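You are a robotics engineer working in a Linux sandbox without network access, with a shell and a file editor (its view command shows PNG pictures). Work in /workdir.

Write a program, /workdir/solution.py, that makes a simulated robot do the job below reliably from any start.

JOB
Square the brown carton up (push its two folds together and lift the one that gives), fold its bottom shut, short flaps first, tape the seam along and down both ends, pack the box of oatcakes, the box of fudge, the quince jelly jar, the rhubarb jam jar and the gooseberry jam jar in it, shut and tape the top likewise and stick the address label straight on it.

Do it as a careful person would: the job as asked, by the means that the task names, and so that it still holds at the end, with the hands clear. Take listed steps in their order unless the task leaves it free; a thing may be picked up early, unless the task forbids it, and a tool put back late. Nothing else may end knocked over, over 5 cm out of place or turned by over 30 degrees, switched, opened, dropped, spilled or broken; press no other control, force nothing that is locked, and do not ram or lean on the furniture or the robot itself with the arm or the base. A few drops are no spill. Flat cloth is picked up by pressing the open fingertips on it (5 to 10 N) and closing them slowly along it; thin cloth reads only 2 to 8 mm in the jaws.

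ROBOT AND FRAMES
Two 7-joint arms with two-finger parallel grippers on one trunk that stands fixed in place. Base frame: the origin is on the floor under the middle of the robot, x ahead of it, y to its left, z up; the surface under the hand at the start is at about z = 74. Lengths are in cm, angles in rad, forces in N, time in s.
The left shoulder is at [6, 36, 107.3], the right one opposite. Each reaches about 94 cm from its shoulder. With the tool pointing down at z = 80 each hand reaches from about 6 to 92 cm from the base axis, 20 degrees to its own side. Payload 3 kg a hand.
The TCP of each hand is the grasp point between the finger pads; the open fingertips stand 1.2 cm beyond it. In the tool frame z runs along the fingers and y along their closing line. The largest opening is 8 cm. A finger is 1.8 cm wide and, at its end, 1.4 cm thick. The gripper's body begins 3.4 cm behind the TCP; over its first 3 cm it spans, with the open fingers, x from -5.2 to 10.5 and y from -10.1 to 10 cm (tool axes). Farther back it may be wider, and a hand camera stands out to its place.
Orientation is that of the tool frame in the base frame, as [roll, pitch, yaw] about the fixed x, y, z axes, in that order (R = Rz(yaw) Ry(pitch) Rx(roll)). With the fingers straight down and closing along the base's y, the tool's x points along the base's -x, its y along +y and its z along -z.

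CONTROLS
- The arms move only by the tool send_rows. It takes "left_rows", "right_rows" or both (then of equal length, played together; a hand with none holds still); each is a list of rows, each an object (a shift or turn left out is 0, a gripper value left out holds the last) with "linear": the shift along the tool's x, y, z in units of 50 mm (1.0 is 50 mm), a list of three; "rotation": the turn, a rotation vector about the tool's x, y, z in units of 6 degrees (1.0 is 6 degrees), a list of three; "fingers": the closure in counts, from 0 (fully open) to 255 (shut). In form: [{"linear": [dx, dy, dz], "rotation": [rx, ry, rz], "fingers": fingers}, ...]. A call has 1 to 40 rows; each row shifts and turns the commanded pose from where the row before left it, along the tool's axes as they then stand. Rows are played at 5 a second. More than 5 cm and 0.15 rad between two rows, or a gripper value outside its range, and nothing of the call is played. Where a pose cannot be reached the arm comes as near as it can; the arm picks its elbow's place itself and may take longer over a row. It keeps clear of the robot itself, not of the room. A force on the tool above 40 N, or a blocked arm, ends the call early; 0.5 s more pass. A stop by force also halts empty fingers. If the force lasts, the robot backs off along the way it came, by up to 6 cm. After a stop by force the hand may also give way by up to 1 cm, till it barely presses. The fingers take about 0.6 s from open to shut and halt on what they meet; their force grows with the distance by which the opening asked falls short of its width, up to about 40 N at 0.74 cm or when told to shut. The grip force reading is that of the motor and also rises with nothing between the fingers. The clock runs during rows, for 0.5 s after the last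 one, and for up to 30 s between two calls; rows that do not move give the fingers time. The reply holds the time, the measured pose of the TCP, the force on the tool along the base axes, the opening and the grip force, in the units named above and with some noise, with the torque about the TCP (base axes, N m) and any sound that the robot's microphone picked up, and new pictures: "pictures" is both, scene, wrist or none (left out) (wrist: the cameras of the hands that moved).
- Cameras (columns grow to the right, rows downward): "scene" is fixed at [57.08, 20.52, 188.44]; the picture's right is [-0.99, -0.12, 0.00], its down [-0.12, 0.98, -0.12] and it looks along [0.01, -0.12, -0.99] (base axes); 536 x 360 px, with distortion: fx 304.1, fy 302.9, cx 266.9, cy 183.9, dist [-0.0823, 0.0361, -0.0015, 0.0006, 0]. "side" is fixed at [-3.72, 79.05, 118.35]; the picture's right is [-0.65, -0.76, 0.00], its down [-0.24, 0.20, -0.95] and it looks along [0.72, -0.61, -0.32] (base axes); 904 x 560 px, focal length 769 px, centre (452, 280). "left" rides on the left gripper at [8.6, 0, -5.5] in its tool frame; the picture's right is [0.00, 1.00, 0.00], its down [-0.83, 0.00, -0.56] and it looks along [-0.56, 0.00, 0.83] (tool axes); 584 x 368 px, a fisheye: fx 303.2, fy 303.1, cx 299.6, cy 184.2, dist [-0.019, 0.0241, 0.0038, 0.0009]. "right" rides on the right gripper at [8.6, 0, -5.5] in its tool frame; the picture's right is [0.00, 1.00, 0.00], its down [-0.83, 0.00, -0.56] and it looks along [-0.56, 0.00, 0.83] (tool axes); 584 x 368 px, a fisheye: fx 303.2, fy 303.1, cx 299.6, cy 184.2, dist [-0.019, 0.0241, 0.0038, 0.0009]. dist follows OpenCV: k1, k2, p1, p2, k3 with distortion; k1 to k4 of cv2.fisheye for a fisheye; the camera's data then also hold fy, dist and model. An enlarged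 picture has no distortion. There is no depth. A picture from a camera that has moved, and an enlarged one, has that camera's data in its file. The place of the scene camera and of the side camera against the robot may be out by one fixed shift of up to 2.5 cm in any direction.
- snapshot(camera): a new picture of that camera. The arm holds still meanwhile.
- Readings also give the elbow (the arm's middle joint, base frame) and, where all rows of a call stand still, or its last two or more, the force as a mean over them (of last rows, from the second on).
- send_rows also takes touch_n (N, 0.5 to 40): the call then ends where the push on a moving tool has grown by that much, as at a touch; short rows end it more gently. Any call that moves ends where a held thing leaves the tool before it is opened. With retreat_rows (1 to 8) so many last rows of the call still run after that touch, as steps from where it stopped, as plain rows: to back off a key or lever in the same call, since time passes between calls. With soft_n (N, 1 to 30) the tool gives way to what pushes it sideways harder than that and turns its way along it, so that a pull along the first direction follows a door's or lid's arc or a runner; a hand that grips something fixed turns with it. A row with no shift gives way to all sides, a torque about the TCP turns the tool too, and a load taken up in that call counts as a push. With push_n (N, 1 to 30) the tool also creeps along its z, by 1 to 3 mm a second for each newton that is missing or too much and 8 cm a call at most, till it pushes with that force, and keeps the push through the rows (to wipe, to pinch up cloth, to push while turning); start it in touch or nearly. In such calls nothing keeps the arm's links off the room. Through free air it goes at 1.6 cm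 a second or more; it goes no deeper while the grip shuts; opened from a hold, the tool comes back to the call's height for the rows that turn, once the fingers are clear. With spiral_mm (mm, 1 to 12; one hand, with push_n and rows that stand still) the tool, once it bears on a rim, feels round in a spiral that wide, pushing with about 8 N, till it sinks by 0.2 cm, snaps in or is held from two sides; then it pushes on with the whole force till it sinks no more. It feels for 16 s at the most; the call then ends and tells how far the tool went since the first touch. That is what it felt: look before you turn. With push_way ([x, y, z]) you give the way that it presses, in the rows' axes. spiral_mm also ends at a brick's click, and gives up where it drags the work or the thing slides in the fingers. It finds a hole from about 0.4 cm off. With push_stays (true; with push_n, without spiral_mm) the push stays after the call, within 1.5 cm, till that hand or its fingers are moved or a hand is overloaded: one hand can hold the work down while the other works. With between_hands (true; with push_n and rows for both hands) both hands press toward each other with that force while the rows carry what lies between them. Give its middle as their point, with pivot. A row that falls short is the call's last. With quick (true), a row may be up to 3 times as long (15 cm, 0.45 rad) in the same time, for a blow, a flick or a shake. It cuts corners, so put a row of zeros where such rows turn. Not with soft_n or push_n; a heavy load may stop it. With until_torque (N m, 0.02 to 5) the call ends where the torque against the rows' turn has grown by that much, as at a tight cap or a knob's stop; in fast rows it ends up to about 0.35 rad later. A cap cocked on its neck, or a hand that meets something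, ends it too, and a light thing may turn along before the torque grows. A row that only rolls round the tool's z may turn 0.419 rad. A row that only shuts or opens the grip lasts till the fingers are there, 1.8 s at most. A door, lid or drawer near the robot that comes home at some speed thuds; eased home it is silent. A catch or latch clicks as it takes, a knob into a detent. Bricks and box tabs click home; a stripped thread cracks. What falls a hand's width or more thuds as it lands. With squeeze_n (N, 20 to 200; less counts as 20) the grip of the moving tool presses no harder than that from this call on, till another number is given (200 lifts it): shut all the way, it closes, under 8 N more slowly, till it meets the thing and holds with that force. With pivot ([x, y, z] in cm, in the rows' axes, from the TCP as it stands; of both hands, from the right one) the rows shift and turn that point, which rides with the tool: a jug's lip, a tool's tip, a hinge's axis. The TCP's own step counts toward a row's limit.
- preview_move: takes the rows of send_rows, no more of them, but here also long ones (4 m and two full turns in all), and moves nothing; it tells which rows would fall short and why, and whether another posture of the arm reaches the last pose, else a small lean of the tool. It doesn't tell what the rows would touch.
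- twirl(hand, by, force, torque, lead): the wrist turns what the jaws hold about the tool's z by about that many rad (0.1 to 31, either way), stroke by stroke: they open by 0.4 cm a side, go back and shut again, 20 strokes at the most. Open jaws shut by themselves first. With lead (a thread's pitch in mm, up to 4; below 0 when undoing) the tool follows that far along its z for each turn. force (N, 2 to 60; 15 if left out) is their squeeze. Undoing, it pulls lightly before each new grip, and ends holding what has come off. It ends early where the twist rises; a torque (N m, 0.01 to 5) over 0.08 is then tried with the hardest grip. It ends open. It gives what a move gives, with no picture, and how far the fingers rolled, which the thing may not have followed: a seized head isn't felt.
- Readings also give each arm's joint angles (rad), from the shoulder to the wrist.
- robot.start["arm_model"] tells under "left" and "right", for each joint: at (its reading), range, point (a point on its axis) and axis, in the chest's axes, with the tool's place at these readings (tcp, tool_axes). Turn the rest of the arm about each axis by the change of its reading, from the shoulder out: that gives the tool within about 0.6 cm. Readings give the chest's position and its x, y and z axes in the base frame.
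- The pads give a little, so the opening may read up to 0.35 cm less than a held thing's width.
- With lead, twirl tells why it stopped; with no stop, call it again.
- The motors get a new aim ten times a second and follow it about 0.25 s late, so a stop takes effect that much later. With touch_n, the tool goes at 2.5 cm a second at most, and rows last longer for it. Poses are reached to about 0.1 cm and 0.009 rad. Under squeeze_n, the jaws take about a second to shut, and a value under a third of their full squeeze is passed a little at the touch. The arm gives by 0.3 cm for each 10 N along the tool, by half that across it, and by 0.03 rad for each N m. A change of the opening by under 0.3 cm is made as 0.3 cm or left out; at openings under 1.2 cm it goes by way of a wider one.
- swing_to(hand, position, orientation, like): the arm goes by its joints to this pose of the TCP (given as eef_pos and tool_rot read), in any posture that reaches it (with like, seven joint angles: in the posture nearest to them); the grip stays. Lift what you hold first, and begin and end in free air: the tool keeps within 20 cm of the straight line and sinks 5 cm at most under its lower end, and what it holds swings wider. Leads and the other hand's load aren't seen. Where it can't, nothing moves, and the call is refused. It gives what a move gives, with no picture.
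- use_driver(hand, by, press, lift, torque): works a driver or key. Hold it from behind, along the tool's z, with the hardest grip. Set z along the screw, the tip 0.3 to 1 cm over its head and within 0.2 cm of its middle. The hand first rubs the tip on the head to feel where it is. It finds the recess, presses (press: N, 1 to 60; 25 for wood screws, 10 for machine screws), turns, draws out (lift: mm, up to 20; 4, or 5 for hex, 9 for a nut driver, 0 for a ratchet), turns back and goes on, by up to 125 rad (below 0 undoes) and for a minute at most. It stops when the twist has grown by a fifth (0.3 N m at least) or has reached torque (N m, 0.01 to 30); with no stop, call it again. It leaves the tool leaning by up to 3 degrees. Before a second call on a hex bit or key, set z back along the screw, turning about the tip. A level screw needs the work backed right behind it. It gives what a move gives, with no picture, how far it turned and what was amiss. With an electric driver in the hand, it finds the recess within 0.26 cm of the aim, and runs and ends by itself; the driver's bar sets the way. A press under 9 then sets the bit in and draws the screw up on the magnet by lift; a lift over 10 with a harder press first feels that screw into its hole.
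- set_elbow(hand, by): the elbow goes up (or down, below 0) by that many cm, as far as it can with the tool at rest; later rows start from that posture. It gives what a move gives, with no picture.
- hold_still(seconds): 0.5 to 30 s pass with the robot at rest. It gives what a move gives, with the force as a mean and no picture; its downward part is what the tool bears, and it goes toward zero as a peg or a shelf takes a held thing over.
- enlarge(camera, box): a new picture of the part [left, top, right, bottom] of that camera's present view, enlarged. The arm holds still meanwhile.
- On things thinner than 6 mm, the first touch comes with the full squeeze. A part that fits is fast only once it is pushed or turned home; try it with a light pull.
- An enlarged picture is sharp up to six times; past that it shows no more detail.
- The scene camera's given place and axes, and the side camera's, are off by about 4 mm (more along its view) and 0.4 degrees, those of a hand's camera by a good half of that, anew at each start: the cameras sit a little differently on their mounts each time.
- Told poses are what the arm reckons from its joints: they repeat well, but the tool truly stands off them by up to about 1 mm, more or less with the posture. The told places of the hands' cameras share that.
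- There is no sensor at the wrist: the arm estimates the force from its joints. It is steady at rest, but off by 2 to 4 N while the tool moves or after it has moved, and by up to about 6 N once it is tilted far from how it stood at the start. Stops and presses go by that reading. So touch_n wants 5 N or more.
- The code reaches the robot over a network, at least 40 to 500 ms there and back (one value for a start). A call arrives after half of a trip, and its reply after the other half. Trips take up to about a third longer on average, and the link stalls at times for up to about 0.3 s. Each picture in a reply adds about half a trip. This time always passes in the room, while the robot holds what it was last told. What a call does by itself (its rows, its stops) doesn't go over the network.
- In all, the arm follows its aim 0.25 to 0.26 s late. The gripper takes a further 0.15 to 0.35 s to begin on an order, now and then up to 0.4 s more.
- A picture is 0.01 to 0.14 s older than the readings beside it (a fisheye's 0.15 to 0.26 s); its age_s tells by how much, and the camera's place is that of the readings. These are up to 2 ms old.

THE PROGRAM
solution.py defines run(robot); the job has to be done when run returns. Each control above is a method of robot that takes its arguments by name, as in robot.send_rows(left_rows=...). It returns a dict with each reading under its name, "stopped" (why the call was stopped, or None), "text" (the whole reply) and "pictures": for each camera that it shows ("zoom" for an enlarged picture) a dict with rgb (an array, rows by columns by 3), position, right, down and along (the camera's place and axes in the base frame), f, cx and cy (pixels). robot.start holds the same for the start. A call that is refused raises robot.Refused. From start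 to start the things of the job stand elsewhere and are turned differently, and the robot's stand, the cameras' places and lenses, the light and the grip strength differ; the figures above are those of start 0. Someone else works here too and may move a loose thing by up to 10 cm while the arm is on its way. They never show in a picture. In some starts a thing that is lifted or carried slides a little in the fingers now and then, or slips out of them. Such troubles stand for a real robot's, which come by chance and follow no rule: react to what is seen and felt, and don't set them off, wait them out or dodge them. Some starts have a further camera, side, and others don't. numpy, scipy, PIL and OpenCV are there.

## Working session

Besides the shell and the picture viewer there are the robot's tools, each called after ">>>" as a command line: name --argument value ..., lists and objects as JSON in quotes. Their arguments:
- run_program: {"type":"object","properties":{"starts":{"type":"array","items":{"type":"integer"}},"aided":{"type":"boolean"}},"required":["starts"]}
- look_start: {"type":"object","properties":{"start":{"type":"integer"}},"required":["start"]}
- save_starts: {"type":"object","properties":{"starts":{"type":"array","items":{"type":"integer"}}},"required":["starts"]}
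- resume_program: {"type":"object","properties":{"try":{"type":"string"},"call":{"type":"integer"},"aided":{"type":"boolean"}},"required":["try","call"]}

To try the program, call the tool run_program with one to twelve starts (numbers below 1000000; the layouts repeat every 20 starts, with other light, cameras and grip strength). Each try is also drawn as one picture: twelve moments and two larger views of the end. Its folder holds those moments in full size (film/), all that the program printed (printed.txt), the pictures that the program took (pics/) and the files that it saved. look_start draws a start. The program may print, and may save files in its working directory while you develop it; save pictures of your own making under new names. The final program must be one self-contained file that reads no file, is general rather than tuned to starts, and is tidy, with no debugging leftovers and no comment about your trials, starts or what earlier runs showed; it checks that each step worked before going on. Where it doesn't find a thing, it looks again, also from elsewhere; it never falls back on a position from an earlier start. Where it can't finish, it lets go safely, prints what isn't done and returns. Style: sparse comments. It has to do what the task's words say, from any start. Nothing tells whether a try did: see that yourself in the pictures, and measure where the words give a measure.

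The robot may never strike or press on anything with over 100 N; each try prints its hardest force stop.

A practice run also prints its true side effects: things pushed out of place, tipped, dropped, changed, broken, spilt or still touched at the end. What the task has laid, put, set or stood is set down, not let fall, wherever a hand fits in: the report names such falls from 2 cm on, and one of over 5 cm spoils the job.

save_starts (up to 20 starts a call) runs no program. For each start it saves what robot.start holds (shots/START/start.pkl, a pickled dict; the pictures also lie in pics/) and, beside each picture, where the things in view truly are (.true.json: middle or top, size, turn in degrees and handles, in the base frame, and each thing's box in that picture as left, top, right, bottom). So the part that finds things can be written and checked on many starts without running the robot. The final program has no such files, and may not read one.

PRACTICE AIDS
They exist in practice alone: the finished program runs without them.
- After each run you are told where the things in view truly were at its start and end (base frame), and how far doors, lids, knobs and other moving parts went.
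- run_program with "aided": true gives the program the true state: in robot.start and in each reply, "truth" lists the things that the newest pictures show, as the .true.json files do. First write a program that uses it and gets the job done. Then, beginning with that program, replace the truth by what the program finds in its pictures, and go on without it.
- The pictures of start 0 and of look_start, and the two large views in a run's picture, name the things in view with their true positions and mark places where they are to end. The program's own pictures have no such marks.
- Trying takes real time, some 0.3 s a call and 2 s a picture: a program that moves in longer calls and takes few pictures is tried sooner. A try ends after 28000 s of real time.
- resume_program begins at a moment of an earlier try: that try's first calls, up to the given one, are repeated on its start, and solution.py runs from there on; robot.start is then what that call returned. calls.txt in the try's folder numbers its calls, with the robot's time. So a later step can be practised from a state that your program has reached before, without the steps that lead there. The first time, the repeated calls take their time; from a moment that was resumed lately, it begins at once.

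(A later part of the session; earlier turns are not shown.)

```bash
cd /workdir; cat src/sight.py
```

```text
# The table as a map with cells of half a centimetre.
CELL = 0.5
MAP = np.stack(np.meshgrid(np.arange(15, 110, CELL), np.arange(-85, 85, CELL), [0.0], indexing="ij"), -1)[:, :, 0]


def ramp(value, start, end):
    return np.clip((value - start) / (end - start), 0, 1)


def blur(image, sigma):
    return cv2.GaussianBlur(image.astype(np.float32), (0, 0), sigma)


class View:
    """A hand camera's picture without distortion, its colours taken relative to the table's."""
    LENS = np.array([[290.0, 0, 400], [0, 290.0, 230], [0, 0, 1]])

    def __init__(self, picture, cast=(0.0, 0.0), fingers=False):
        self.eye = vec(*picture["position"])
        self.axes = np.array([picture[k] for k in ("right", "down", "along")], float)
        lens = np.array([[picture["f"], 0, picture["cx"]], [0, picture.get("fy", picture["f"]), picture["cy"]], [0, 0, 1]])
        model = cv2.fisheye if picture.get("model") == "fisheye" else cv2
        maps = model.initUndistortRectifyMap(lens, vec(*picture.get("dist", [0] * 4)), np.eye(3), self.LENS,
                                             (800, 430 if fingers else 315), cv2.CV_32FC1)
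        rgb = picture["rgb"].astype(np.float32)
        self.known = cv2.remap(np.ones(rgb.shape[:2], np.float32), *maps, cv2.INTER_LINEAR) > 0.99
        r, g, b = np.log(cv2.remap(blur(rgb, 0.7), *maps, cv2.INTER_LINEAR, borderMode=cv2.BORDER_REPLICATE) + 6).transpose(2, 0, 1)
        self.warm, self.green, self.light = r - b - cast[0], g - (r + b) / 2 - cast[1], (r + g + b) / 3

    def project(self, points):
        seen = (points - self.eye) @ (self.LENS @ self.axes).T
        return np.clip(seen[..., :2] / np.maximum(seen[..., 2:], 1e-3), -3000, 3000)

    def ground(self, layer, height):
        """The layer as it would lie on the map at that height; NaN where it is not seen."""
        at = self.project(MAP + Z * height).astype(np.float32)
        layer = np.where(self.known, blur(layer, 1), np.nan).astype(np.float32)
        return cv2.remap(layer, at[..., 0], at[..., 1], cv2.INTER_NEAREST, borderValue=np.nan)

    def outline(self, solids, last=1):
        """Mask of the convex solids and the part of the picture that it covers. With last=0 the last solid hides the others."""
        at = self.project(solids)
        size = self.known.shape[::-1]
        low = np.clip(at.min((0, 1)) - 8, 0, np.subtract(size, 1)).astype(int)
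        high = np.clip(at.max((0, 1)) + 9, low + 1, size).astype(int)
        mask = np.zeros((high - low)[::-1], np.uint8)
        for number, corners in enumerate(((at - low) * 16).astype(np.int32), 1):
            cv2.fillConvexPoly(mask, cv2.convexHull(corners), last if number == len(solids) else 1, cv2.LINE_8, 4)
        return mask, (slice(low[1], high[1]), slice(low[0], high[0]))

    def hide(self, solids):
        solids = solids[((solids - self.eye) @ self.axes[2]).min(1) > 3]
        if len(solids):
            mask, part = self.outline(solids)
            self.known[part] &= mask == 0

    def stripe(self, point, across):
        """How much redder the colour is about the point than beside the width of the tape."""
        offsets = vec(-1.5, -1, -0.5, 0.5, 1, 1.5, -5, -4.4, -3.8, 3.8, 4.4, 5)
        at = self.project(point + across * offsets[:, None]).astype(np.float32)
        red = np.where(self.known, blur(self.warm / 2 - self.green, 1), np.nan)
        red = cv2.remap(red, at[None, :, 0], at[None, :, 1], cv2.INTER_NEAREST, borderValue=np.nan)[0]
        return np.nan_to_num(np.median(red[:6]) - np.median(red[6:]))

    # How much each pixel looks like a material, from 0 to 1.

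    def hue(self, angle, spread, least, full):
        warm = self.warm - 0.15
        off = np.abs(wrap(np.degrees(np.arctan2(self.green, warm)) - angle))
        return ramp(off, spread * 1.3, spread * 0.7) * ramp(np.hypot(warm, self.green), least, full)

    def table(self):
        return ramp(np.hypot(self.warm, self.green * 2), 0.12, 0.06)

    def card(self):
        return ramp(self.warm, 0.12, 0.5) * ramp(np.abs(self.green - 0.07 * self.warm), 0.13, 0.06)

    def red(self):
        return self.hue(-24, 12, 0.2, 0.7)

    def vivid(self):
        return np.maximum(self.red(), ramp(self.warm, 0.72, 0.98))

    def deep_red(self):
        return self.red() * ramp(self.warm - 0.62 * cv2.dilate(self.warm * self.red(), np.ones((15, 15))), 0, 0.3)

    def gold(self):
        return self.hue(19, 7.5, 0.1, 0.3)

    def leaf(self):
        return ramp(self.green - 0.4 * np.abs(self.warm), 0.06, 0.2)

    def purple(self):
        return self.hue(-123, 30, 0.1, 0.25)

    def blue(self):
        return self.hue(182, 20, 0.3, 0.55)

    def paper(self):
        light = cv2.morphologyEx(self.light, cv2.MORPH_CLOSE, np.ones((7, 7)))
        brightest = cv2.dilate(blur(light, 2), np.ones((41, 41)))
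        return ramp(light - brightest, -0.55, -0.15) * ramp(np.hypot(self.warm - 0.15, self.green), 0.4, 0.25)


def overlay(views, colour, height):
    """The mean of what the views show at each cell of the map."""
    layers = np.array([v.ground(colour(v), height) for v in views])
    return np.nansum(layers, 0) / np.maximum(np.isfinite(layers).sum(0), 1)


def table_cast(picture):
    """The table is the bluest large surface in front of the robot."""
    view = View(picture)
    area = (MAP[..., 0] > 45) & (MAP[..., 0] < 72) & (np.abs(MAP[..., 1]) < 55)
    colours = np.array([view.ground(layer, TABLE)[area] for layer in (view.warm, view.green)]).T
    colours = colours[np.isfinite(colours[:, 0])]
    low, high = np.percentile(colours[:, 0], [8, 28])
    return np.median(colours[(colours[:, 0] >= low) & (colours[:, 0] <= high)], 0)


def table_edge(views):
    share = overlay(views, View.table, TABLE)[:, np.abs(MAP[0, :, 1]) < 50].mean(1)
    rise = [share[i:i + 6].mean() - share[max(i - 6, 0):i].mean() - 0.5 * share[:i].mean() for i in range(1, 100)]
    return MAP[1 + int(np.argmax(rise)), 0, 0]


# Shapes are arrays of convex solids, each given by its corners.

def block(low, high):
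    return np.array([[(x, y, z) for x in (low[0], high[0]) for y in (low[1], high[1]) for z in (low[2], high[2])]], float)


def drum(radius, bottom, top, x=0.0, y=0.0):
    return np.array([[vec(x, y, z) + way(a) * radius for a in range(0, 360, 20) for z in (bottom, top)]])


def join(*shapes):
    most = max(s.shape[1] for s in shapes)
    return np.concatenate([s[:, np.arange(most) % s.shape[1]] for s in shapes])


def posed(shape, x, y, heading, z=0.0):
    c, s = cos(heading), sin(heading)
    return shape @ np.array([[c, s, 0], [-s, c, 0], [0, 0, 1]]) + (x, y, z)


def carton_shape(corner, upper, lower):
    """The standing carton about its middle; upper and lower are the angles of the flaps: far, left, near, right."""
    slant = way(corner) * 7
    corners = [X * 10 - slant, X * 10 + slant, slant - X * 10, -slant - X * 10]
    plates = []
    for i in range(4):
        a, b = corners[i], corners[(i + 1) % 4]
        run = (b - a) / (20 if i % 2 else 14)
        out = vec(run[1], -run[0], 0)
        plates.append((a - Z * 4.8, b - a, Z * 9.6, out * 0.35))
        for up, angle in ((Z, upper[i]), (-Z, lower[i])):
            plates.append((a + run * 0.25 + up * (4.8 if i % 2 else 4.45), b - a - run * 0.5,
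                           (up * cos(angle) - out * sin(angle)) * 7, (out * cos(angle) + up * sin(angle)) * 0.35))
    return np.c_[np.ones(8), block((0, 0, 0), (1, 1, 1))[0]] @ np.array(plates)


STRAIGHT, CLOSED = (0,) * 4, (90,) * 4


def lying_shape(corner):
    """The open carton on its long wall, its openings along x."""
    return carton_shape(corner, STRAIGHT, STRAIGHT) @ np.array([-Y, Z, -X]) + Z * (TABLE + 0.35 + 7 * sin(corner))


class Fit:
    """The values for which a shape's outline best matches a colour in the views."""

    def __init__(self, views, colour, shape, guesses, spreads, scales=(0, 5, 2), stiff=0.0):
        self.views, self.shape = views, shape
        self.colours = [colour(v).astype(np.float32) for v in views]
        self.values, spreads = None, vec(*spreads)
        self.random = np.random.default_rng(0)
        for scale in scales:
            if scale:
                layers = [self.contrast(v, c, scale) for v, c in zip(views, self.colours)]
            else:
                layers = [(c - 0.2 - 0.8 * v.table() * (1 - c)) * v.known for v, c in zip(views, self.colours)]
            if self.values is None:
                self.values = first = vec(*max(guesses, key=lambda guess: self.score(layers, guess)))

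            def merit(values):
                return self.score(layers, values) - (scale or 10) * np.sum(stiff * np.abs(values - first))
            self.climb(merit, np.diag(spreads * (scale or 10) / 10)[spreads > 0])
        self.merit = self.score(layers, self.values)
        self.measure()

    @staticmethod
    def contrast(view, colour, scale):
        weight = view.known.astype(np.float32)
        return (colour - blur(colour * weight, scale) / np.maximum(blur(weight, scale), 1e-3)) * weight

    @staticmethod
    def outline(view, solids):
        return view.outline(solids)

    def score(self, layers, values):
        solids = self.shape(*values)
        outlines = [view.outline(solids) for view in self.views]
        return sum(float((layer[part] * mask).sum()) for layer, (mask, part) in zip(layers, outlines))

    def climb(self, merit, basis):
        """An evolution strategy: the cloud of trial values moves to its best members and takes their shape."""
        size, best = len(basis), (merit(self.values), self.values)
        middle, spread = np.zeros(size), np.eye(size)
        for _ in range(4 + size):
            trials = self.random.multivariate_normal(middle, spread, 8 + 4 * size)
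            merits = np.array([merit(self.values + t @ basis) for t in trials])
            elite = trials[np.argsort(-merits)[:2 + size]]
            best = max(best, (merits.max(), self.values + elite[0] @ basis), key=lambda pair: pair[0])
            spread = 0.4 * spread + 0.6 * (elite - middle).T @ (elite - middle) / len(elite)
            middle = elite.mean(0)
        last = self.values + middle @ basis
        self.values = last if merit(last) >= best[0] else best[1]

    def measure(self):
        """Shares of the colour within and around the outline, and of bare table within it."""
        sums = np.zeros(5)
        for view, colour in zip(self.views, self.colours):
            mask, part = self.outline(view, self.shape(*self.values))
            inner = cv2.erode(mask, np.ones((3, 3))) * view.known[part]
            rim = (cv2.dilate(mask, np.ones((15, 15))) - cv2.dilate(mask, np.ones((5, 5)))) * view.known[part]
            sums += [inner.sum(), rim.sum(), (colour[part] * inner).sum(), (colour[part] * rim).sum(), (view.table()[part] * inner).sum()]
        self.pixels = sums[0]
        self.inside, self.around, self.bare = sums[2:] / np.maximum(sums[[0, 1, 0]], 1)


def within(point, reach):
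    return np.linalg.norm(MAP[..., :2] - point[:2], axis=-1) < reach


def seek(layer, size, allowed, fit, good):
    """Try the fit where patches of that size stand out on the map; None if it is nowhere good."""
    patch, surround = (cv2.blur(layer.astype(np.float32), (int(s / CELL) | 1,) * 2) for s in (size, 2.2 * size))
    merit = np.where(allowed, blur(patch - 0.7 * surround, 1), 0)
    for _ in range(3):
        if merit.max() < 0.1:
            break
        spot = MAP[np.unravel_index(np.argmax(merit), merit.shape)]
        found = fit(*spot[:2])
        if good(found):
            return found
        merit[within(spot, size)] = 0
    return None


def find_flat(views, allowed):
    flat = lying_shape(2)

    def fit(x, y):
        guesses = [(x, y + dy, a) for dy in (-6, -3, 0, 3, 6) for a in range(-40, 41, 10)]
        return Fit(views, View.card, lambda *pose: posed(flat, *pose), guesses, (1.5, 1.5, 5))
    layer = overlay(views, lambda v: v.card() * ramp(v.warm, 0.76, 0.68), TABLE + 0.8)
    return seek(layer, 22, allowed, fit, lambda f: f.inside > 0.9 and f.around < 0.35)


# The tape gun about the middle of its roll: the red parts, and handle, roll, loose tape and steel plate.
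HANDLE = block((-19, -3.75, 1.15), (-5.8, -1.65, 4.65))
GUN = join(drum(3.7, 5.1, 5.4), HANDLE)
WHOLE_GUN = join(HANDLE, drum(5.3, 0.5, 5.4), np.array([[(x, y, z) for x, y in ((4.7, 2.6), (9.9, -7.2)) for z in (0.5, 5.3)]]),
                 np.array([[(-7.7, 1.25, 0), (-7.7, -4.3, 0), (10.2, -7, 0), (10.8, -6.1, 0), (2.8, 1.25, 0)]]))


def find_gun(views, allowed):
    def fit(x, y):
        guesses = [(x, y, a) for a in range(-180, 180, 6)]
        return Fit(views, View.red, lambda *pose: posed(GUN, *pose, TABLE), guesses, (0.8, 0.8, 3))
    return seek(overlay(views, View.red, TABLE + 5.3), 6.5, allowed, fit, lambda f: f.inside > 0.8 and f.around < 0.15)


class GunFit(Fit):
    """The handle has to be red, and the steel plate hides the roll from its side."""

    def __init__(self, views, *rest):
        self.reds = [(view.red() - 0.5) * view.known for view in views]
        super().__init__(views, View.vivid, *rest)

    def score(self, layers, values):
        solids = self.shape(*values)
        outlines = [self.outline(view, solids[chosen]) for chosen in ([0, 1, 2, 3], [0, 3]) for view in self.views]
        return sum(float((layer[part] * mask).sum()) for layer, (mask, part) in zip(layers + self.reds, outlines))

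    @staticmethod
    def outline(view, solids):
        a, b, c = solids[-1, :3]
        return view.outline(solids[:-1]) if np.linalg.det([b - a, c - a, view.eye - a]) > 0 else view.outline(solids, 0)


def fallen_gun(x, y, heading, slope, roll, lift):
    """Origin and axes of the gun with the middle of its roll over x, y."""
    axes = Rotation.from_euler("xyz", (roll, slope, heading), degrees=True).as_matrix()
    return vec(x - 2.9 * axes[0, 2], y - 2.9 * axes[1, 2], TABLE + abs(lift) - (WHOLE_GUN @ axes[2]).min()), axes


def find_fallen_gun(views, allowed):
    def shape(*values):
        origin, axes = fallen_gun(*values)
        return origin + WHOLE_GUN @ axes.T

    def fit(x, y):
        fits = []
        for rolls, slopes in (((0,), (0,)), ((180,), (0,)), ((50, 90, 130), (-25, 0, 25)), ((-50, -90, -130), (-25, 0, 25))):
            shifts = range(-6, 7, 3) if len(rolls) == 1 else (-3, 0, 3)
            guesses = product(x + vec(*shifts), y + vec(*shifts), range(0, 360, 15), slopes, rolls, [0])
            fits.append(GunFit(views, shape, guesses, (1.2, 1.2, 7, 9, 15, 0.5), (0, 10, 5, 2)))
        return max(fits, key=lambda found: found.merit)
    layer = overlay(views, View.vivid, TABLE + 5) * (distances(overlay(views, View.red, TABLE + 5) > 0.4) < 4)
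    return seek(layer, 9, allowed, fit, lambda f: f.inside > 0.66 and f.around < 0.25)


def handle_in_grip(view, position, axes):
    """The front end of the gun's handle in the tool frame, and its pivot about the pads, from how wide it looks."""
    eye, (_, down, along) = (view.eye - position) @ axes, view.axes @ axes
    focal, (column, middle) = view.LENS[0, 0], view.LENS[:2, 2].astype(int)

    def ray(row):
        return along + down * (row - middle) / focal
    red = cv2.morphologyEx(((view.green < -0.1) & (view.warm > 0.3)).astype(np.uint8), cv2.MORPH_OPEN, np.ones((5, 5)))
    parts = cv2.connectedComponents(red)[1]
    handle = parts == 1 + np.bincount(parts[200:290, column - 15:column + 30].ravel(), minlength=2)[1:].argmax()
    points = [eye + ray(row) * 2.1 * focal / handle[row].sum() for row in range(150, 300, 4) if handle[row].sum() > 30]
    if len(points) < 15:
        raise Trouble("the tape gun is not in the fingers as it should be")
    dx, dz, x, z = cv2.fitLine(np.float32(points)[:, ::2].copy(), cv2.DIST_L1, 0, 0.01, 0.01).ravel()
    normal = vec(-dz, 0, dx) * np.sign(dx)
    centre = int(np.nonzero(handle[200:290])[1].mean())
    last = ray(290 + np.argmax(np.r_[view.green[290:, centre - 10:centre + 10].mean(1), 0] > -0.04))
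    end = eye + last * ((vec(x, 0, z) - eye) @ normal - 0.5) / (last @ normal)
    return end * (1, 0, 1), math.degrees(math.asin(normal[0]))


LABEL, LABEL_HEIGHT = block((-5.7, -3.8, 0), (5.7, 3.8, 0)), 81.5


def find_label(views, allowed, height=LABEL_HEIGHT):
    def fit(x, y):
        guesses = [(x + dx, y, a) for dx in (-2, -1, 0, 1, 2) for a in range(-45, 46, 9)]
        return Fit(views, View.paper, lambda *pose: posed(LABEL, *pose, height), guesses, (0.8, 0.8, 4), (10, 5, 2))
    light = overlay(views, lambda v: v.light, height)
    standing_out = ramp(light - cv2.morphologyEx(light, cv2.MORPH_OPEN, np.ones((21, 21))), 0.2, 0.9)
    layer = standing_out * overlay(views, View.paper, height)
    return seek(layer, 8, allowed, fit, lambda f: f.inside > 0.75 and f.around < 0.35)


class Item:
    """A box, known by the colour around its top, or a jar, known by its lid."""

    def __init__(self, name, tint, height, length=None):
        self.name, self.tint, self.height, self.length = name, tint, height, length
        self.pose, self.packed = None, False

    def shape(self, extent):
        """The extent is how far the colour shows down a box's sides, or out to a lid's rim."""
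        if self.length:
            return block((-self.length / 2, -2, self.height - np.clip(extent, 1.5, self.height)), (self.length / 2, 2, self.height))
        return drum(extent, self.height - 0.8, self.height)

    def colour(self, view):
        colour = cv2.morphologyEx(self.tint(view).astype(np.float32), cv2.MORPH_OPEN, np.ones((3, 3)))
        if self.length:
            size = int(min(1500 / (view.eye[2] - 80), 120)) | 1
            joined = cv2.morphologyEx(((colour > 0.5) & view.known).astype(np.uint8), cv2.MORPH_CLOSE, np.ones((size, size)))
            for contour in cv2.findContours(joined, cv2.RETR_EXTERNAL, cv2.CHAIN_APPROX_SIMPLE)[0]:
                cv2.fillConvexPoly(colour, cv2.convexHull(contour), 1.0)
        return colour

    def find(self, views, allowed, floor=74.4):
        def fit(x, y):
            turns = range(0, 180, 12) if self.length else [0]
            guesses = [(x + dx, y + dy, a, extent) for dx in (-1, 0, 1) for dy in (-1, 0, 1) for a in turns
                       for extent in ((2, 4, 5.5) if self.length else (1.9,))]
            return Fit(views, self.colour, lambda x, y, heading, extent: posed(self.shape(extent), x, y, heading, floor),
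                       guesses, (0.6, 0.6, 5, 1) if self.length else (0.6, 0.6, 0, 0.1), (8, 4, 2))
        return seek(overlay(views, self.colour, floor + self.height - 0.5), 5 if self.length else 3.5, allowed, fit,
                    lambda f: f.around < 0.3 and (f.inside > 0.6 if self.length else f.inside > 0.75 and 1.4 < f.values[3] < 2.4))


def the_items():
    return [Item("box of oatcakes", View.blue, 6.0, 10.0), Item("box of fudge", View.purple, 5.5, 7.5),
            Item("quince jelly jar", View.gold, 6.2), Item("rhubarb jam jar", View.deep_red, 6.2),
            Item("gooseberry jam jar", View.leaf, 6.2)]


def footprint(solids, margin=0.0):
    cells = np.zeros(MAP.shape[:2], np.uint8)
    for corners in ((solids[..., :2] - MAP[0, 0, :2]) / CELL * 16).astype(np.int32):
        cv2.fillConvexPoly(cells, cv2.convexHull(corners[:, ::-1].copy()), 1, cv2.LINE_8, 4)
    return distances(cells) <= margin


def distances(cells):
    return cv2.distanceTransform((cells == 0).astype(np.uint8), cv2.DIST_L2, cv2.DIST_MASK_PRECISE) * CELL


def lookup(layer, points):
    at = np.clip(np.round((points[..., :2] - MAP[0, 0, :2]) / CELL).astype(int), 0, np.subtract(MAP.shape[:2], 1))
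    return layer[at[..., 0], at[..., 1]]


def occupied(views, edge, carton):
    """Cells where no view shows the table or the flat carton, and those of them that show neither wood nor tape gun."""
    def shows(colour):
        return np.nan_to_num([v.ground(colour(v), TABLE) for v in views]).max(0) > 0.5

    def solid(cells):
        return cv2.morphologyEx(cells.astype(np.uint8), cv2.MORPH_OPEN, np.ones((3, 3))) > 0
    taken = solid(~shows(View.table) & (MAP[..., 0] > edge + 1) & ~footprint(carton, 1.0))
    return taken, solid(taken & ~shows(lambda v: ramp(v.warm, 0.3, 0.4)))
```

```bash
cd /workdir; sed -n 1,420p src/job.py
```

```text
# Points of the hand, in the tool frame.
TIP = vec(0, 0, 1.2)
BLOCK = vec(-5.25, 0, -4.6)
FINGER = 0.9
HAND = join(block((-1.2, -5.5, -3.4), (1.2, 5.5, 1.2)), block((-5.3, -10.2, -12), (3.3, 10.2, -3.4)),
            block((3, -2.5, -10), (11.5, 2.5, -5)), drum(6, -28, -12))
HAND_POINTS = np.array([(x, y, z) for x0, x1, width, z in ((0, 0, 4.4, 0.6), (-3, 3, 10.2, -3.4), (-5.3, -5.3, 3, -4.6), (6, 11.5, 2.5, -5),
                                                          (-4, 4, 10.2, -9), (-6, 6, 6, -15), (-6, 6, 6, -22))
                        for x in np.linspace(x0, x1, 3) for y in np.linspace(-width, width, 9)])

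# Height of the long flaps' hinges when the carton stands bottom up, and upright.
BOTTOM_UP, UPRIGHT = 90.7, 83.8

# The tape gun's grip and roller, about the middle of its roll on the table.
GUN_GRIP = vec(-7.7, -2.6, 4.25)
GUN_ROLLER = vec(10.45, -6.1, 2.9)
GUN_NOSE = drum(1.3, 0, 5.4, *GUN_ROLLER[:2])[0]
HANDLE_END = vec(-17.3, -2.7, 2.9)
GUN_BODY = np.r_[drum(5.4, 0, 5.4)[0], GUN_NOSE, np.linspace((-19, -2.7, 2.9), (-6, -2.7, 2.9), 6)]
FEEDER = block((-5.7, -6, 0), (8.5, 6, 0))


def rectangle(x0, x1, y0, y1):
    """Points along its sides."""
    return np.array([(x, y, 0) for x in np.linspace(x0, x1, int((x1 - x0) / 2) + 2)
                     for y in np.linspace(y0, y1, int((y1 - y0) / 2) + 2) if x in (x0, x1) or y in (y0, y1)])


def headroom(points, axes, skyline):
    """How high the hand stays above everything with its TCP at the points."""
    hand = np.array(points)[:, None] + HAND_POINTS @ axes.T
    return (hand[..., 2] - lookup(skyline, hand)).min()


class Job:
    def __init__(self, robot):
        self.arms = Arms(robot)
        self.cast, self.mount = {}, {h: np.zeros(3) for h in SIDE}
        self.edge = self.to_any = self.to_tall = self.to_roll = None
        self.centre, self.heading, self.corner, self.spot = np.zeros(3), 0.0, 2.0, None
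        self.items = the_items()
        self.gun = self.gun_home = self.gripped = self.hold = self.taping = self.label = None
        self.put_back = {}
        self.gun_away = self.laid = self.label_held = self.label_laid = False

    # The carton's frame: x along the seam away from the robot, y to the left, z as in the base.

    @property
    def along(self):
        return way(self.heading)

    @property
    def left(self):
        return way(self.heading + 90)

    def at(self, x, y, z):
        return self.centre + self.along * x + self.left * y + Z * z

    def out(self, hand):
        return self.left * SIDE[hand]

    def ready(self, *hands, side=13.0, height=114.0, tilt=12.0):
        """Rise, and take up a fresh posture from which the camera sees the carton."""
        arms = self.arms
        low = [h for h in hands if arms.aim[h][0][2] < 105]
        if low:
            arms.move({h: [arms.shifted(h, Z * (106 - arms.aim[h][0][2]))] for h in low})
        for hand in hands:
            arms.swing(hand, (self.at(0, side * SIDE[hand], height), leaning(self.out(hand), tilt)))

    def aside(self, hand, side=24):
        self.arms.go(hand, (self.at(0, side * SIDE[hand], 112), leaning(self.out(hand), 20), None))

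    def both(self, pose, values, **options):
        return self.arms.move({h: [pose(h, *np.atleast_1d(v)) for v in values] for h in SIDE}, **options)

    def release(self, hand, opening):
        self.put_back.pop(hand, None)
        self.arms.grip(hand, opening)

    def lower_and_release(self, hand):
        arms = self.arms
        arms.go(hand, arms.shifted(hand, X * max(self.edge + 8 - arms.aim[hand][0][0], 0)), step=2)
        arms.go(hand, arms.shifted(hand, Z * (TABLE + 2 - arms.aim[hand][0][2])), step=1.0, touch_n=7)
        self.release(hand, arms.width(hand) + 2.5)

    def holds(self, hand):
        return hand in self.put_back and self.arms.note(self.arms.robot.hold_still(seconds=2))[hand + "_width"] > 0.12

    def let_go(self):
        """Set down what the hands hold and take them up out of the way."""
        arms = self.arms
        for hand in ("right", "left"):
            with suppress(Trouble):
                if self.holds(hand):
                    self.put_back[hand]()
            with suppress(Trouble):
                if self.holds(hand):
                    self.lower_and_release(hand)
            self.put_back.pop(hand, None)
            with suppress(Trouble):
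                position, axes = arms.aim[hand]
                if position[2] < 104:
                    back = position - axes[:, 2] * 5
                    arms.go(hand, (back, axes, None), (vec(*back[:2], max(back[2], 106)), axes, None), step=2.5)

    def persist(self, step, tries=7):
        """Each step starts by looking, so it can be tried again from whatever state it left."""
        for _ in range(tries - 1):
            try:
                return step()
            except Trouble:
                self.let_go()
        return step()

    # Looking.

    def look(self, *hands, fingers=False):
        views = []
        for hand in hands:
            picture = dict(self.arms.robot.snapshot(camera=hand)["pictures"][hand])
            picture["position"] = vec(*picture["position"]) + self.arms.pose(hand)[1] @ self.mount[hand]
            if hand not in self.cast:
                self.cast[hand] = table_cast(picture)
            views.append(View(picture, self.cast[hand], fingers))
            position, axes = self.arms.pose("left" if hand == "right" else "right")
            views[-1].hide(HAND @ axes.T + position)
        return views

    def survey(self):
        arms = self.arms

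        def lookout(hand, x, y):
            return vec(x, y * SIDE[hand], 118), leaning(-X, -15), OPEN
        arms.move({h: [arms.shifted(h, Z * 8 - X * 2, OPEN)] for h in SIDE})
        for hand in ("right", "left"):
            arms.swing(hand, lookout(hand, 42, 24))
        self.edge = table_edge(self.look(*SIDE))
        for x, y in ((19, 24), (14, 34), (25, 18)):
            arms.move({h: [lookout(h, self.edge + x, y)] for h in SIDE})
            views = self.look(*SIDE)
            on_table = (MAP[..., 0] > self.edge) & (MAP[..., 0] < self.edge + 55)
            flat = find_flat(views, on_table)
            if flat is None:
                continue
            left = MAP[..., 1] > flat.values[1]
            gun, label = find_gun(views[1:], on_table & ~left), find_label(views[1:], on_table & ~left)
            items = [item.find(views[:1], on_table & left) for item in self.items]
            if gun and label and all(items):
                break
        else:
            raise Trouble("not all things were found")
        self.place_carton(flat.values)
        self.gun, self.gun_home, self.label = gun.values, gun.values, label.values
        for item, found in zip(self.items, items):
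            item.pose = found.values[:3]
        taken, tall = occupied(views, self.edge, flat.shape(*flat.values))
        tall |= footprint(join(posed(FEEDER, *self.label), *[posed(i.shape(2.4), *i.pose) for i in self.items]))
        self.to_any, self.to_tall = distances(taken | tall), distances(tall)
        self.to_roll = distances(tall | footprint(posed(drum(5.4, 0, 0), *self.gun)))

    def calibrate(self):
        """Two looks from opposite sides show how far each hand's camera sits off its told place."""
        jar = min((i for i in self.items if not i.length), key=lambda i: i.pose[0])
        things = {"left": (jar.pose, 60, jar.find), "right": (self.gun, 175, find_gun)}
        seen = {h: [] for h in SIDE}
        for turn in (0, 180):
            for hand, (pose, heading, find) in things.items():
                self.arms.swing(hand, (vec(*pose[:2], 104), leaning(way(heading + turn))))
                seen[hand].append(find(self.look(hand), within(pose, 4)))
        for hand, (first, second) in seen.items():
            if first and second and np.linalg.norm((second.values - first.values)[:2]) < 1.8:
                self.mount[hand] = leaning(way(things[hand][1])).T @ vec(*(second.values - first.values)[:2] / 2, 0)

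    def place_carton(self, values):
        self.centre, self.heading = vec(*values[:2], 0), values[2]

    def fit_carton(self, views, shape, forms, spreads, wide):
        shifts = np.arange(-12, 13, 3) if wide else [0]
        turns = range(-75, 91, 15) if wide else [0]
        guesses = [(self.centre[0] + dx, self.centre[1] + dy, self.heading + turn, *form)
                   for dx in shifts for dy in shifts for turn in turns for form in forms]
        return Fit(views, View.card, lambda x, y, heading, *form: posed(shape(*form), x, y, heading),
                   guesses, (1, 1, 4, *spreads), (0, 10, 5, 2) if wide else (10, 5, 2),
                   vec(0, 0, 0, *[2 / s ** 1.3 for s in spreads]))

    def see(self, *states, hands=tuple(SIDE)):
        """Find the carton. A state is a shape, likely values of it and their spreads; the best one and its values are returned."""
        views = self.look(*hands)
        for wide in (False, True):
            fits = [self.fit_carton(views, *state, wide) for state in states]
            best = max(fits, key=lambda fit: fit.merit)
            if best.around < (0.45 if best.bare < 0.02 else 0.12) and best.bare < 0.08:
                self.place_carton(best.values)
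                return fits.index(best), best.values[3:]
        raise Trouble("the carton is not as it should be")

    def lying(self):
        return lying_shape, [[self.corner]], [4]

    def standing(self, level, *forms):
        """A form gives the angles of the upper flaps: short and long, or far, left, near and right."""
        def shape(corner, *flaps):
            return carton_shape(corner, flaps, STRAIGHT if level == BOTTOM_UP else CLOSED) + Z * (level - 4.8)
        return shape, [(self.corner, *np.resize(form, 4)) for form in forms], [4, 12, 8, 12, 8]

    def see_flaps(self, level, *forms, hands=tuple(SIDE)):
        self.corner, *flaps = self.see(self.standing(level, *forms), hands=hands)[1]
        return flaps

    # Squaring up.

    def room_to_square(self):
        """The nearest pose of the flat carton that leaves room for both hands beside its folds."""
        carton = rectangle(-11.8, 11.8, -17, 17)
        parts = [(self.to_any, np.r_[carton, rectangle(-4, 4, -19.5, 19.5)]),
                 (self.to_tall, np.r_[rectangle(-12, 12, 17, 25), rectangle(-2.5, 2.5, 17, 32)]),
                 (self.to_roll, np.r_[rectangle(-10.4, 10.4, -22, -17), rectangle(-2.5, 2.5, -30, -17)])]
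        shifts = np.array([(x, y, 0) for x in range(-20, 9) for y in range(-15, 16)], float)
        spots = self.centre + shifts
        plans = []
        for heading in [*range(-30, 6, 5), min(max(self.heading, -30), 5)]:
            turn = heading - self.heading
            room = [lookup(layer, spots[:, None] + posed(points, 0, 0, heading)).min(1) for layer, points in parts]
            room += [lookup(self.to_any, self.centre + shifts[:, None] * t + posed(carton, 0, 0, self.heading + turn * t)).min(1) + 1.5
                     for t in (0.3, 0.65)]
            room.append(spots[:, 0] + posed(rectangle(-4.8, 4.8, -3, 17), 0, 0, heading)[:, 0].min() - self.edge - 1)
            # The right wrist has to stay away from both shoulders.
            room.append(np.linalg.norm(spots - way(heading + 90) * 21.5 - (6, -36, 0), axis=1) - 26)
            room.append(np.linalg.norm(spots + rot(Z, heading) @ (-35.8, 4.7, 0) - (6, 36, 0), axis=1) - 21)
            reach = np.maximum(np.abs(spots[:, 0] - 7 * sin(heading) - 50) - 12, 0)
            merit = np.minimum(np.min(room, 0), 2.4) - 0.2 * reach - 0.02 * np.linalg.norm(shifts, axis=1) - 0.01 * abs(heading + 5)
            plans.append((merit.max(), *spots[merit.argmax(), :2], heading))
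        return vec(*max(plans)[1:])

    def slide_flat(self, target):
        start = vec(*self.centre[:2], self.heading)

        def press(hand, share, height):
            pose = start + (target - start) * share
            out = way(pose[2] + 90 * SIDE[hand])
            return placed(vec(*pose[:2], TABLE + 1.1 - 0.13 * SIDE[hand] + height) + out * 7, leaning(out), TIP, OPEN)
        self.both(press, [(0, 12), (0, 1)])
        self.both(press, [(0, -0.25)], step=0.5)
        self.both(press, [(t, -0.25) for t in np.linspace(0, 1, 7)], step=0.8, turn=0.05)
        self.both(press, [(1, 1), (1, 12)])
        self.place_carton(target)

    def push_folds(self):
        """The left fold is held while the right one is pushed towards it and lifted, and then bent over to stay."""
        arms = self.arms
        base = self.centre + self.left * 7 * cos(self.corner)

        def finger(hand, y, z, tilt):
            return placed(base + self.left * y + Z * (TABLE + z), leaning(self.out(hand), tilt), TIP - X * FINGER, 4.9)

        def push(hand, angle, clear=0, rise=0):
            if hand == "left":
                return finger(hand, 10 + clear - np.interp(angle, [8, 30, 70], [0.7, 0.5, 0.2]),
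                              np.interp(angle, [15, 60], [0.3, 0.9]) + rise, np.interp(angle, [15, 60], [7, 28]))
            radius = 14 - np.interp(angle, [8, 30, 71, 85, 90, 120], [0.7, 0.5, 0.5, 0.9, 0.8, 0.1])
            return finger(hand, -10 - radius * cos(angle) - clear, np.interp(angle, [90, 120], [0.38, 0.58]) + radius * sin(angle) + rise, 7)
        start = max(self.corner, 2)
        self.both(push, [(start, -3, 13), (start, 2, 4), (start, 2, 1.5)])
        self.both(push, [(start, 2, 0), (start, 0, 0)], step=0.4)
        self.both(push, np.linspace(start, 85, 13)[1:], step=0.6)
        arms.go("left", push("left", 85, 1.2, 0.2), finger("left", 12, 12, 25), finger("left", 25, 22, 15), step=2)
        arms.go("right", *[push("right", a) for a in (94, 102, 110, 120, 130, 135)], step=0.7)
        arms.go("right", *[push("right", a, 0, 0.2) for a in (125, 110, 100)], push("right", 100, 0, 8), step=1.0)
        self.corner = 83
        self.centre = base - self.left * 7 * cos(self.corner)

    def square_up(self):
        for _ in range(6):
            flat = self.corner < 20
            self.ready(*SIDE, **(dict(side=11, height=108, tilt=-5) if flat else {}))
            self.corner, = self.see((lying_shape, [[self.corner], [2], [45], [83]], [4]))[1]
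            if self.corner > 72:
                return
            target = self.room_to_square()
            if self.corner < 12 and np.abs((target - (*self.centre[:2], self.heading)) * (1, 1, 0.3)).max() > 1.2:
                self.slide_flat(target)
            else:
                self.push_folds()
        raise Trouble("the carton does not open")

    def work_spot(self):
        spots = np.array([(x, y, 0) for x in np.arange(self.edge + 11.5, self.edge + 25, 0.5) for y in range(-10, 20)])
        parts = [(self.to_any, rectangle(-11, 15, -9, 9)), (self.to_roll, rectangle(-10, 9, -18.5, 18.5))]
        room = [lookup(layer, spots[:, None] + points).min(1) for layer, points in parts]
        # Within the left arm's reach, and not too near for the right arm to tape the near end.
        x, y, _ = spots.T
        room += [81 - np.hypot(x + 4, y - 34), np.hypot(x - 33.3, y + 14) - 23.5, x - 44]
        return spots[np.argmax(-np.exp(-np.array(room) / 1.5).sum(0) - 0.002 * np.abs(x - 55))]

    def pinch_flap(self):
        if not 0.15 < self.arms.grip("right", SHUT) < 0.6:
            self.arms.grip("right", 4.2)
            raise Trouble("the flap was missed")
        self.put_back["right"] = lambda: self.lower_and_release("right")

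    def tip_up(self):
        """Lift the lying carton by a bottom flap and stand it on its top flaps."""
        arms = self.arms
        grip = vec(-9.3, -7 * cos(self.corner), 7 * sin(self.corner) + 0.17)

        def hold(middle, heading, pitch, back=0, opening=None):
            turn = rot(Z, heading) @ rot(Y, pitch)
            return middle + turn @ (grip - X * back), turn @ frame(X, -Y), opening
        middle, heading, spot = self.at(0, 0, TABLE + 0.35 + 7 * sin(self.corner)), self.heading, self.spot
        self.aside("left", 30)
        arms.swing("right", hold(middle + Z * 18, heading, 35, 5))
        arms.go("right", hold(middle + Z * 8, heading, 0, 5.5, 4.2), hold(middle, heading, 0, 5.5, 4.2))
        arms.go("right", hold(middle, heading, 0, 0, 4.2), step=1.5)
        self.pinch_flap()
        high = middle + Z * 8
        arms.go("right", hold(high, heading, 0), step=2)
        arms.go("right", *[hold(high + (spot + Z * 89.5 - high) * t, heading, 90 * t) for t in np.linspace(0, 1, 13)[1:]],
                *[hold(spot + Z * 89.5, h, 90) for h in np.linspace(heading, -90, 9)[1:]], hold(spot + Z * 87, -90, 90), step=2)
        arms.go("right", hold(spot + Z * 85.85, -90, 90), step=0.5)
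        self.release("right", 4.2)
        arms.go("right", arms.shifted("right", Z * 8))
        self.centre, self.heading = spot, 0.0

    def carry_to_spot(self, level):
        """Move the standing carton by its right long flap. True if that was needed."""
        arms = self.arms
        if np.linalg.norm(self.centre - self.spot) < 2.5 and abs(self.heading) < 7:
            return False
        grip = vec(-7 * cos(self.corner), -7 * sin(self.corner) - 0.17, level + 4.8)

        def hold(share, height, opening=None):
            heading = self.heading * (1 - share)
            middle = self.centre + (self.spot - self.centre) * share
            return middle + rot(Z, heading) @ grip + Z * height, leaning(-way(heading)), opening
        self.aside("left", 30)
        arms.swing("right", hold(0, 14))
        arms.go("right", hold(0, 5, 4.2))
        arms.go("right", hold(0, 0, 4.2), step=1.5)
        self.pinch_flap()
        arms.go("right", *[hold(share, 2) for share in np.linspace(0, 1, 9)], step=1.5)
        arms.go("right", hold(1, 0), step=0.5)
        self.release("right", 4.2)
        arms.go("right", hold(1, 8))
        self.centre, self.heading = self.spot, 0.0
        return True

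    def realign(self, level, slack=1.0):
        """Slide the carton back to its spot between the hands' bodies. True if that was needed."""
        if np.linalg.norm(self.centre - self.spot) < 3.5 * slack and abs(self.heading - 1.5) < 7.5 * slack:
            return False

        def squeeze(hand, share, gap, height=0):
            out = way(self.heading * (1 - share) + 90 * SIDE[hand])
            middle = self.centre + (self.spot - self.centre) * share + Z * (max(level - 4.5, 82.6) + height)
            return placed(middle + out * (7.35 + gap), leaning(out, 12), BLOCK, SHUT)
        self.ready(*SIDE)
        self.both(squeeze, [(0, 3, 22), (0, 1.5, 0)])
        self.both(squeeze, [(0, -0.6)], step=0.5)
        self.both(squeeze, [(share, -0.6) for share in np.linspace(0, 1, 9)], step=1.0, turn=0.06)
        self.both(squeeze, [(1, 1.5), (1, 3, 22)], step=2)
        self.centre, self.heading = self.spot, 0.0
        return True

    def stand_bottom_up(self):
        self.spot = self.work_spot()
        for _ in range(4):
            self.ready(*SIDE)
            stands, (self.corner, *_) = self.see(self.lying(), self.standing(BOTTOM_UP, (0, 0)))
            if not stands:
                self.tip_up()
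            elif not self.carry_to_spot(BOTTOM_UP):
                return
        raise Trouble("the carton does not stay on end")

    # Flaps. An angle is 0 when the flap stands in line with its wall and 90 when it is shut.

    @staticmethod
    def flap_axes(out, angle):
        """Directions from the hinge to the free edge, and out of the flap's outer face."""
        return Z * cos(angle) - out * sin(angle), out * cos(angle) + Z * sin(angle)

    def edge_press(self, hinge, out, angle, tilt, depth, axes=None, opening=4.2):
        """The rubber ends of the fingers bear on the free edge, which keeps the light carton from sliding."""
        up, face = self.flap_axes(out, angle)
        axes = leaning(out, tilt) if axes is None else axes
        half = FINGER if opening else 1.4
        lateral = out * cos(tilt) - Z * sin(tilt)
        if angle + tilt <= 90:
            return placed(hinge + up * (7 - depth) + face * 0.35 - lateral * 0.17, axes, TIP, opening)
        return placed(hinge + up * (7.17 - depth - half) + face * 0.35 - lateral * half, axes, TIP, opening)

    def face_push(self, hinge, out, angle, tilt):
        up, face = self.flap_axes(out, angle)
        return placed(hinge + up * 5.6 + face * (0.35 + FINGER * abs(cos(angle + tilt))), leaning(out, tilt), TIP, 4.2)

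    def crease_short_flap(self, level, end, start):
        """Bend it well past shut, so that it springs back only halfway."""
        arms = self.arms
        axes = leaning(self.left)

        def press(angle, depth):
            return self.edge_press(self.at(10 * end, 2, level - 0.35), self.along * end, angle, 0, depth, axes, SHUT)
        angles = [start] + [a for a in (4, 8, 14, 20, 28, 36, 45, 55, 65, 78, 90, 98, 106) if a > start]
        arms.go("left", press(start, -4), press(start, -1))
        arms.go("left", *[press(a, np.interp(a, [20, 60], [0.35, 0.1])) for a in angles], step=0.6)
        arms.go("left", *[press(a, 0) for a in (95, 80, 65, 50, 35)], (self.at(5 * end, 2, level + 12), axes, None), step=1.5)

    def fold_long_flaps(self, level, start):
        """The left hand keeps the short flaps down until the right flap lies on them; the right hand keeps that one down."""
        arms = self.arms
        axes = leaning(self.left)

        def fold(hand, angles):
            hinge, out = self.at(-4 * SIDE[hand], 7 * SIDE[hand], level), self.out(hand)
            if abs(start[hand]) > 20:
                return [self.face_push(hinge, out, a, np.interp(a, [-60, 20], [35, 45])) for a in angles]
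            return [self.edge_press(hinge, out, a, np.interp(a, [0, 37], [23, 45]), 0.45) for a in angles]

        def begin(hand, last):
```

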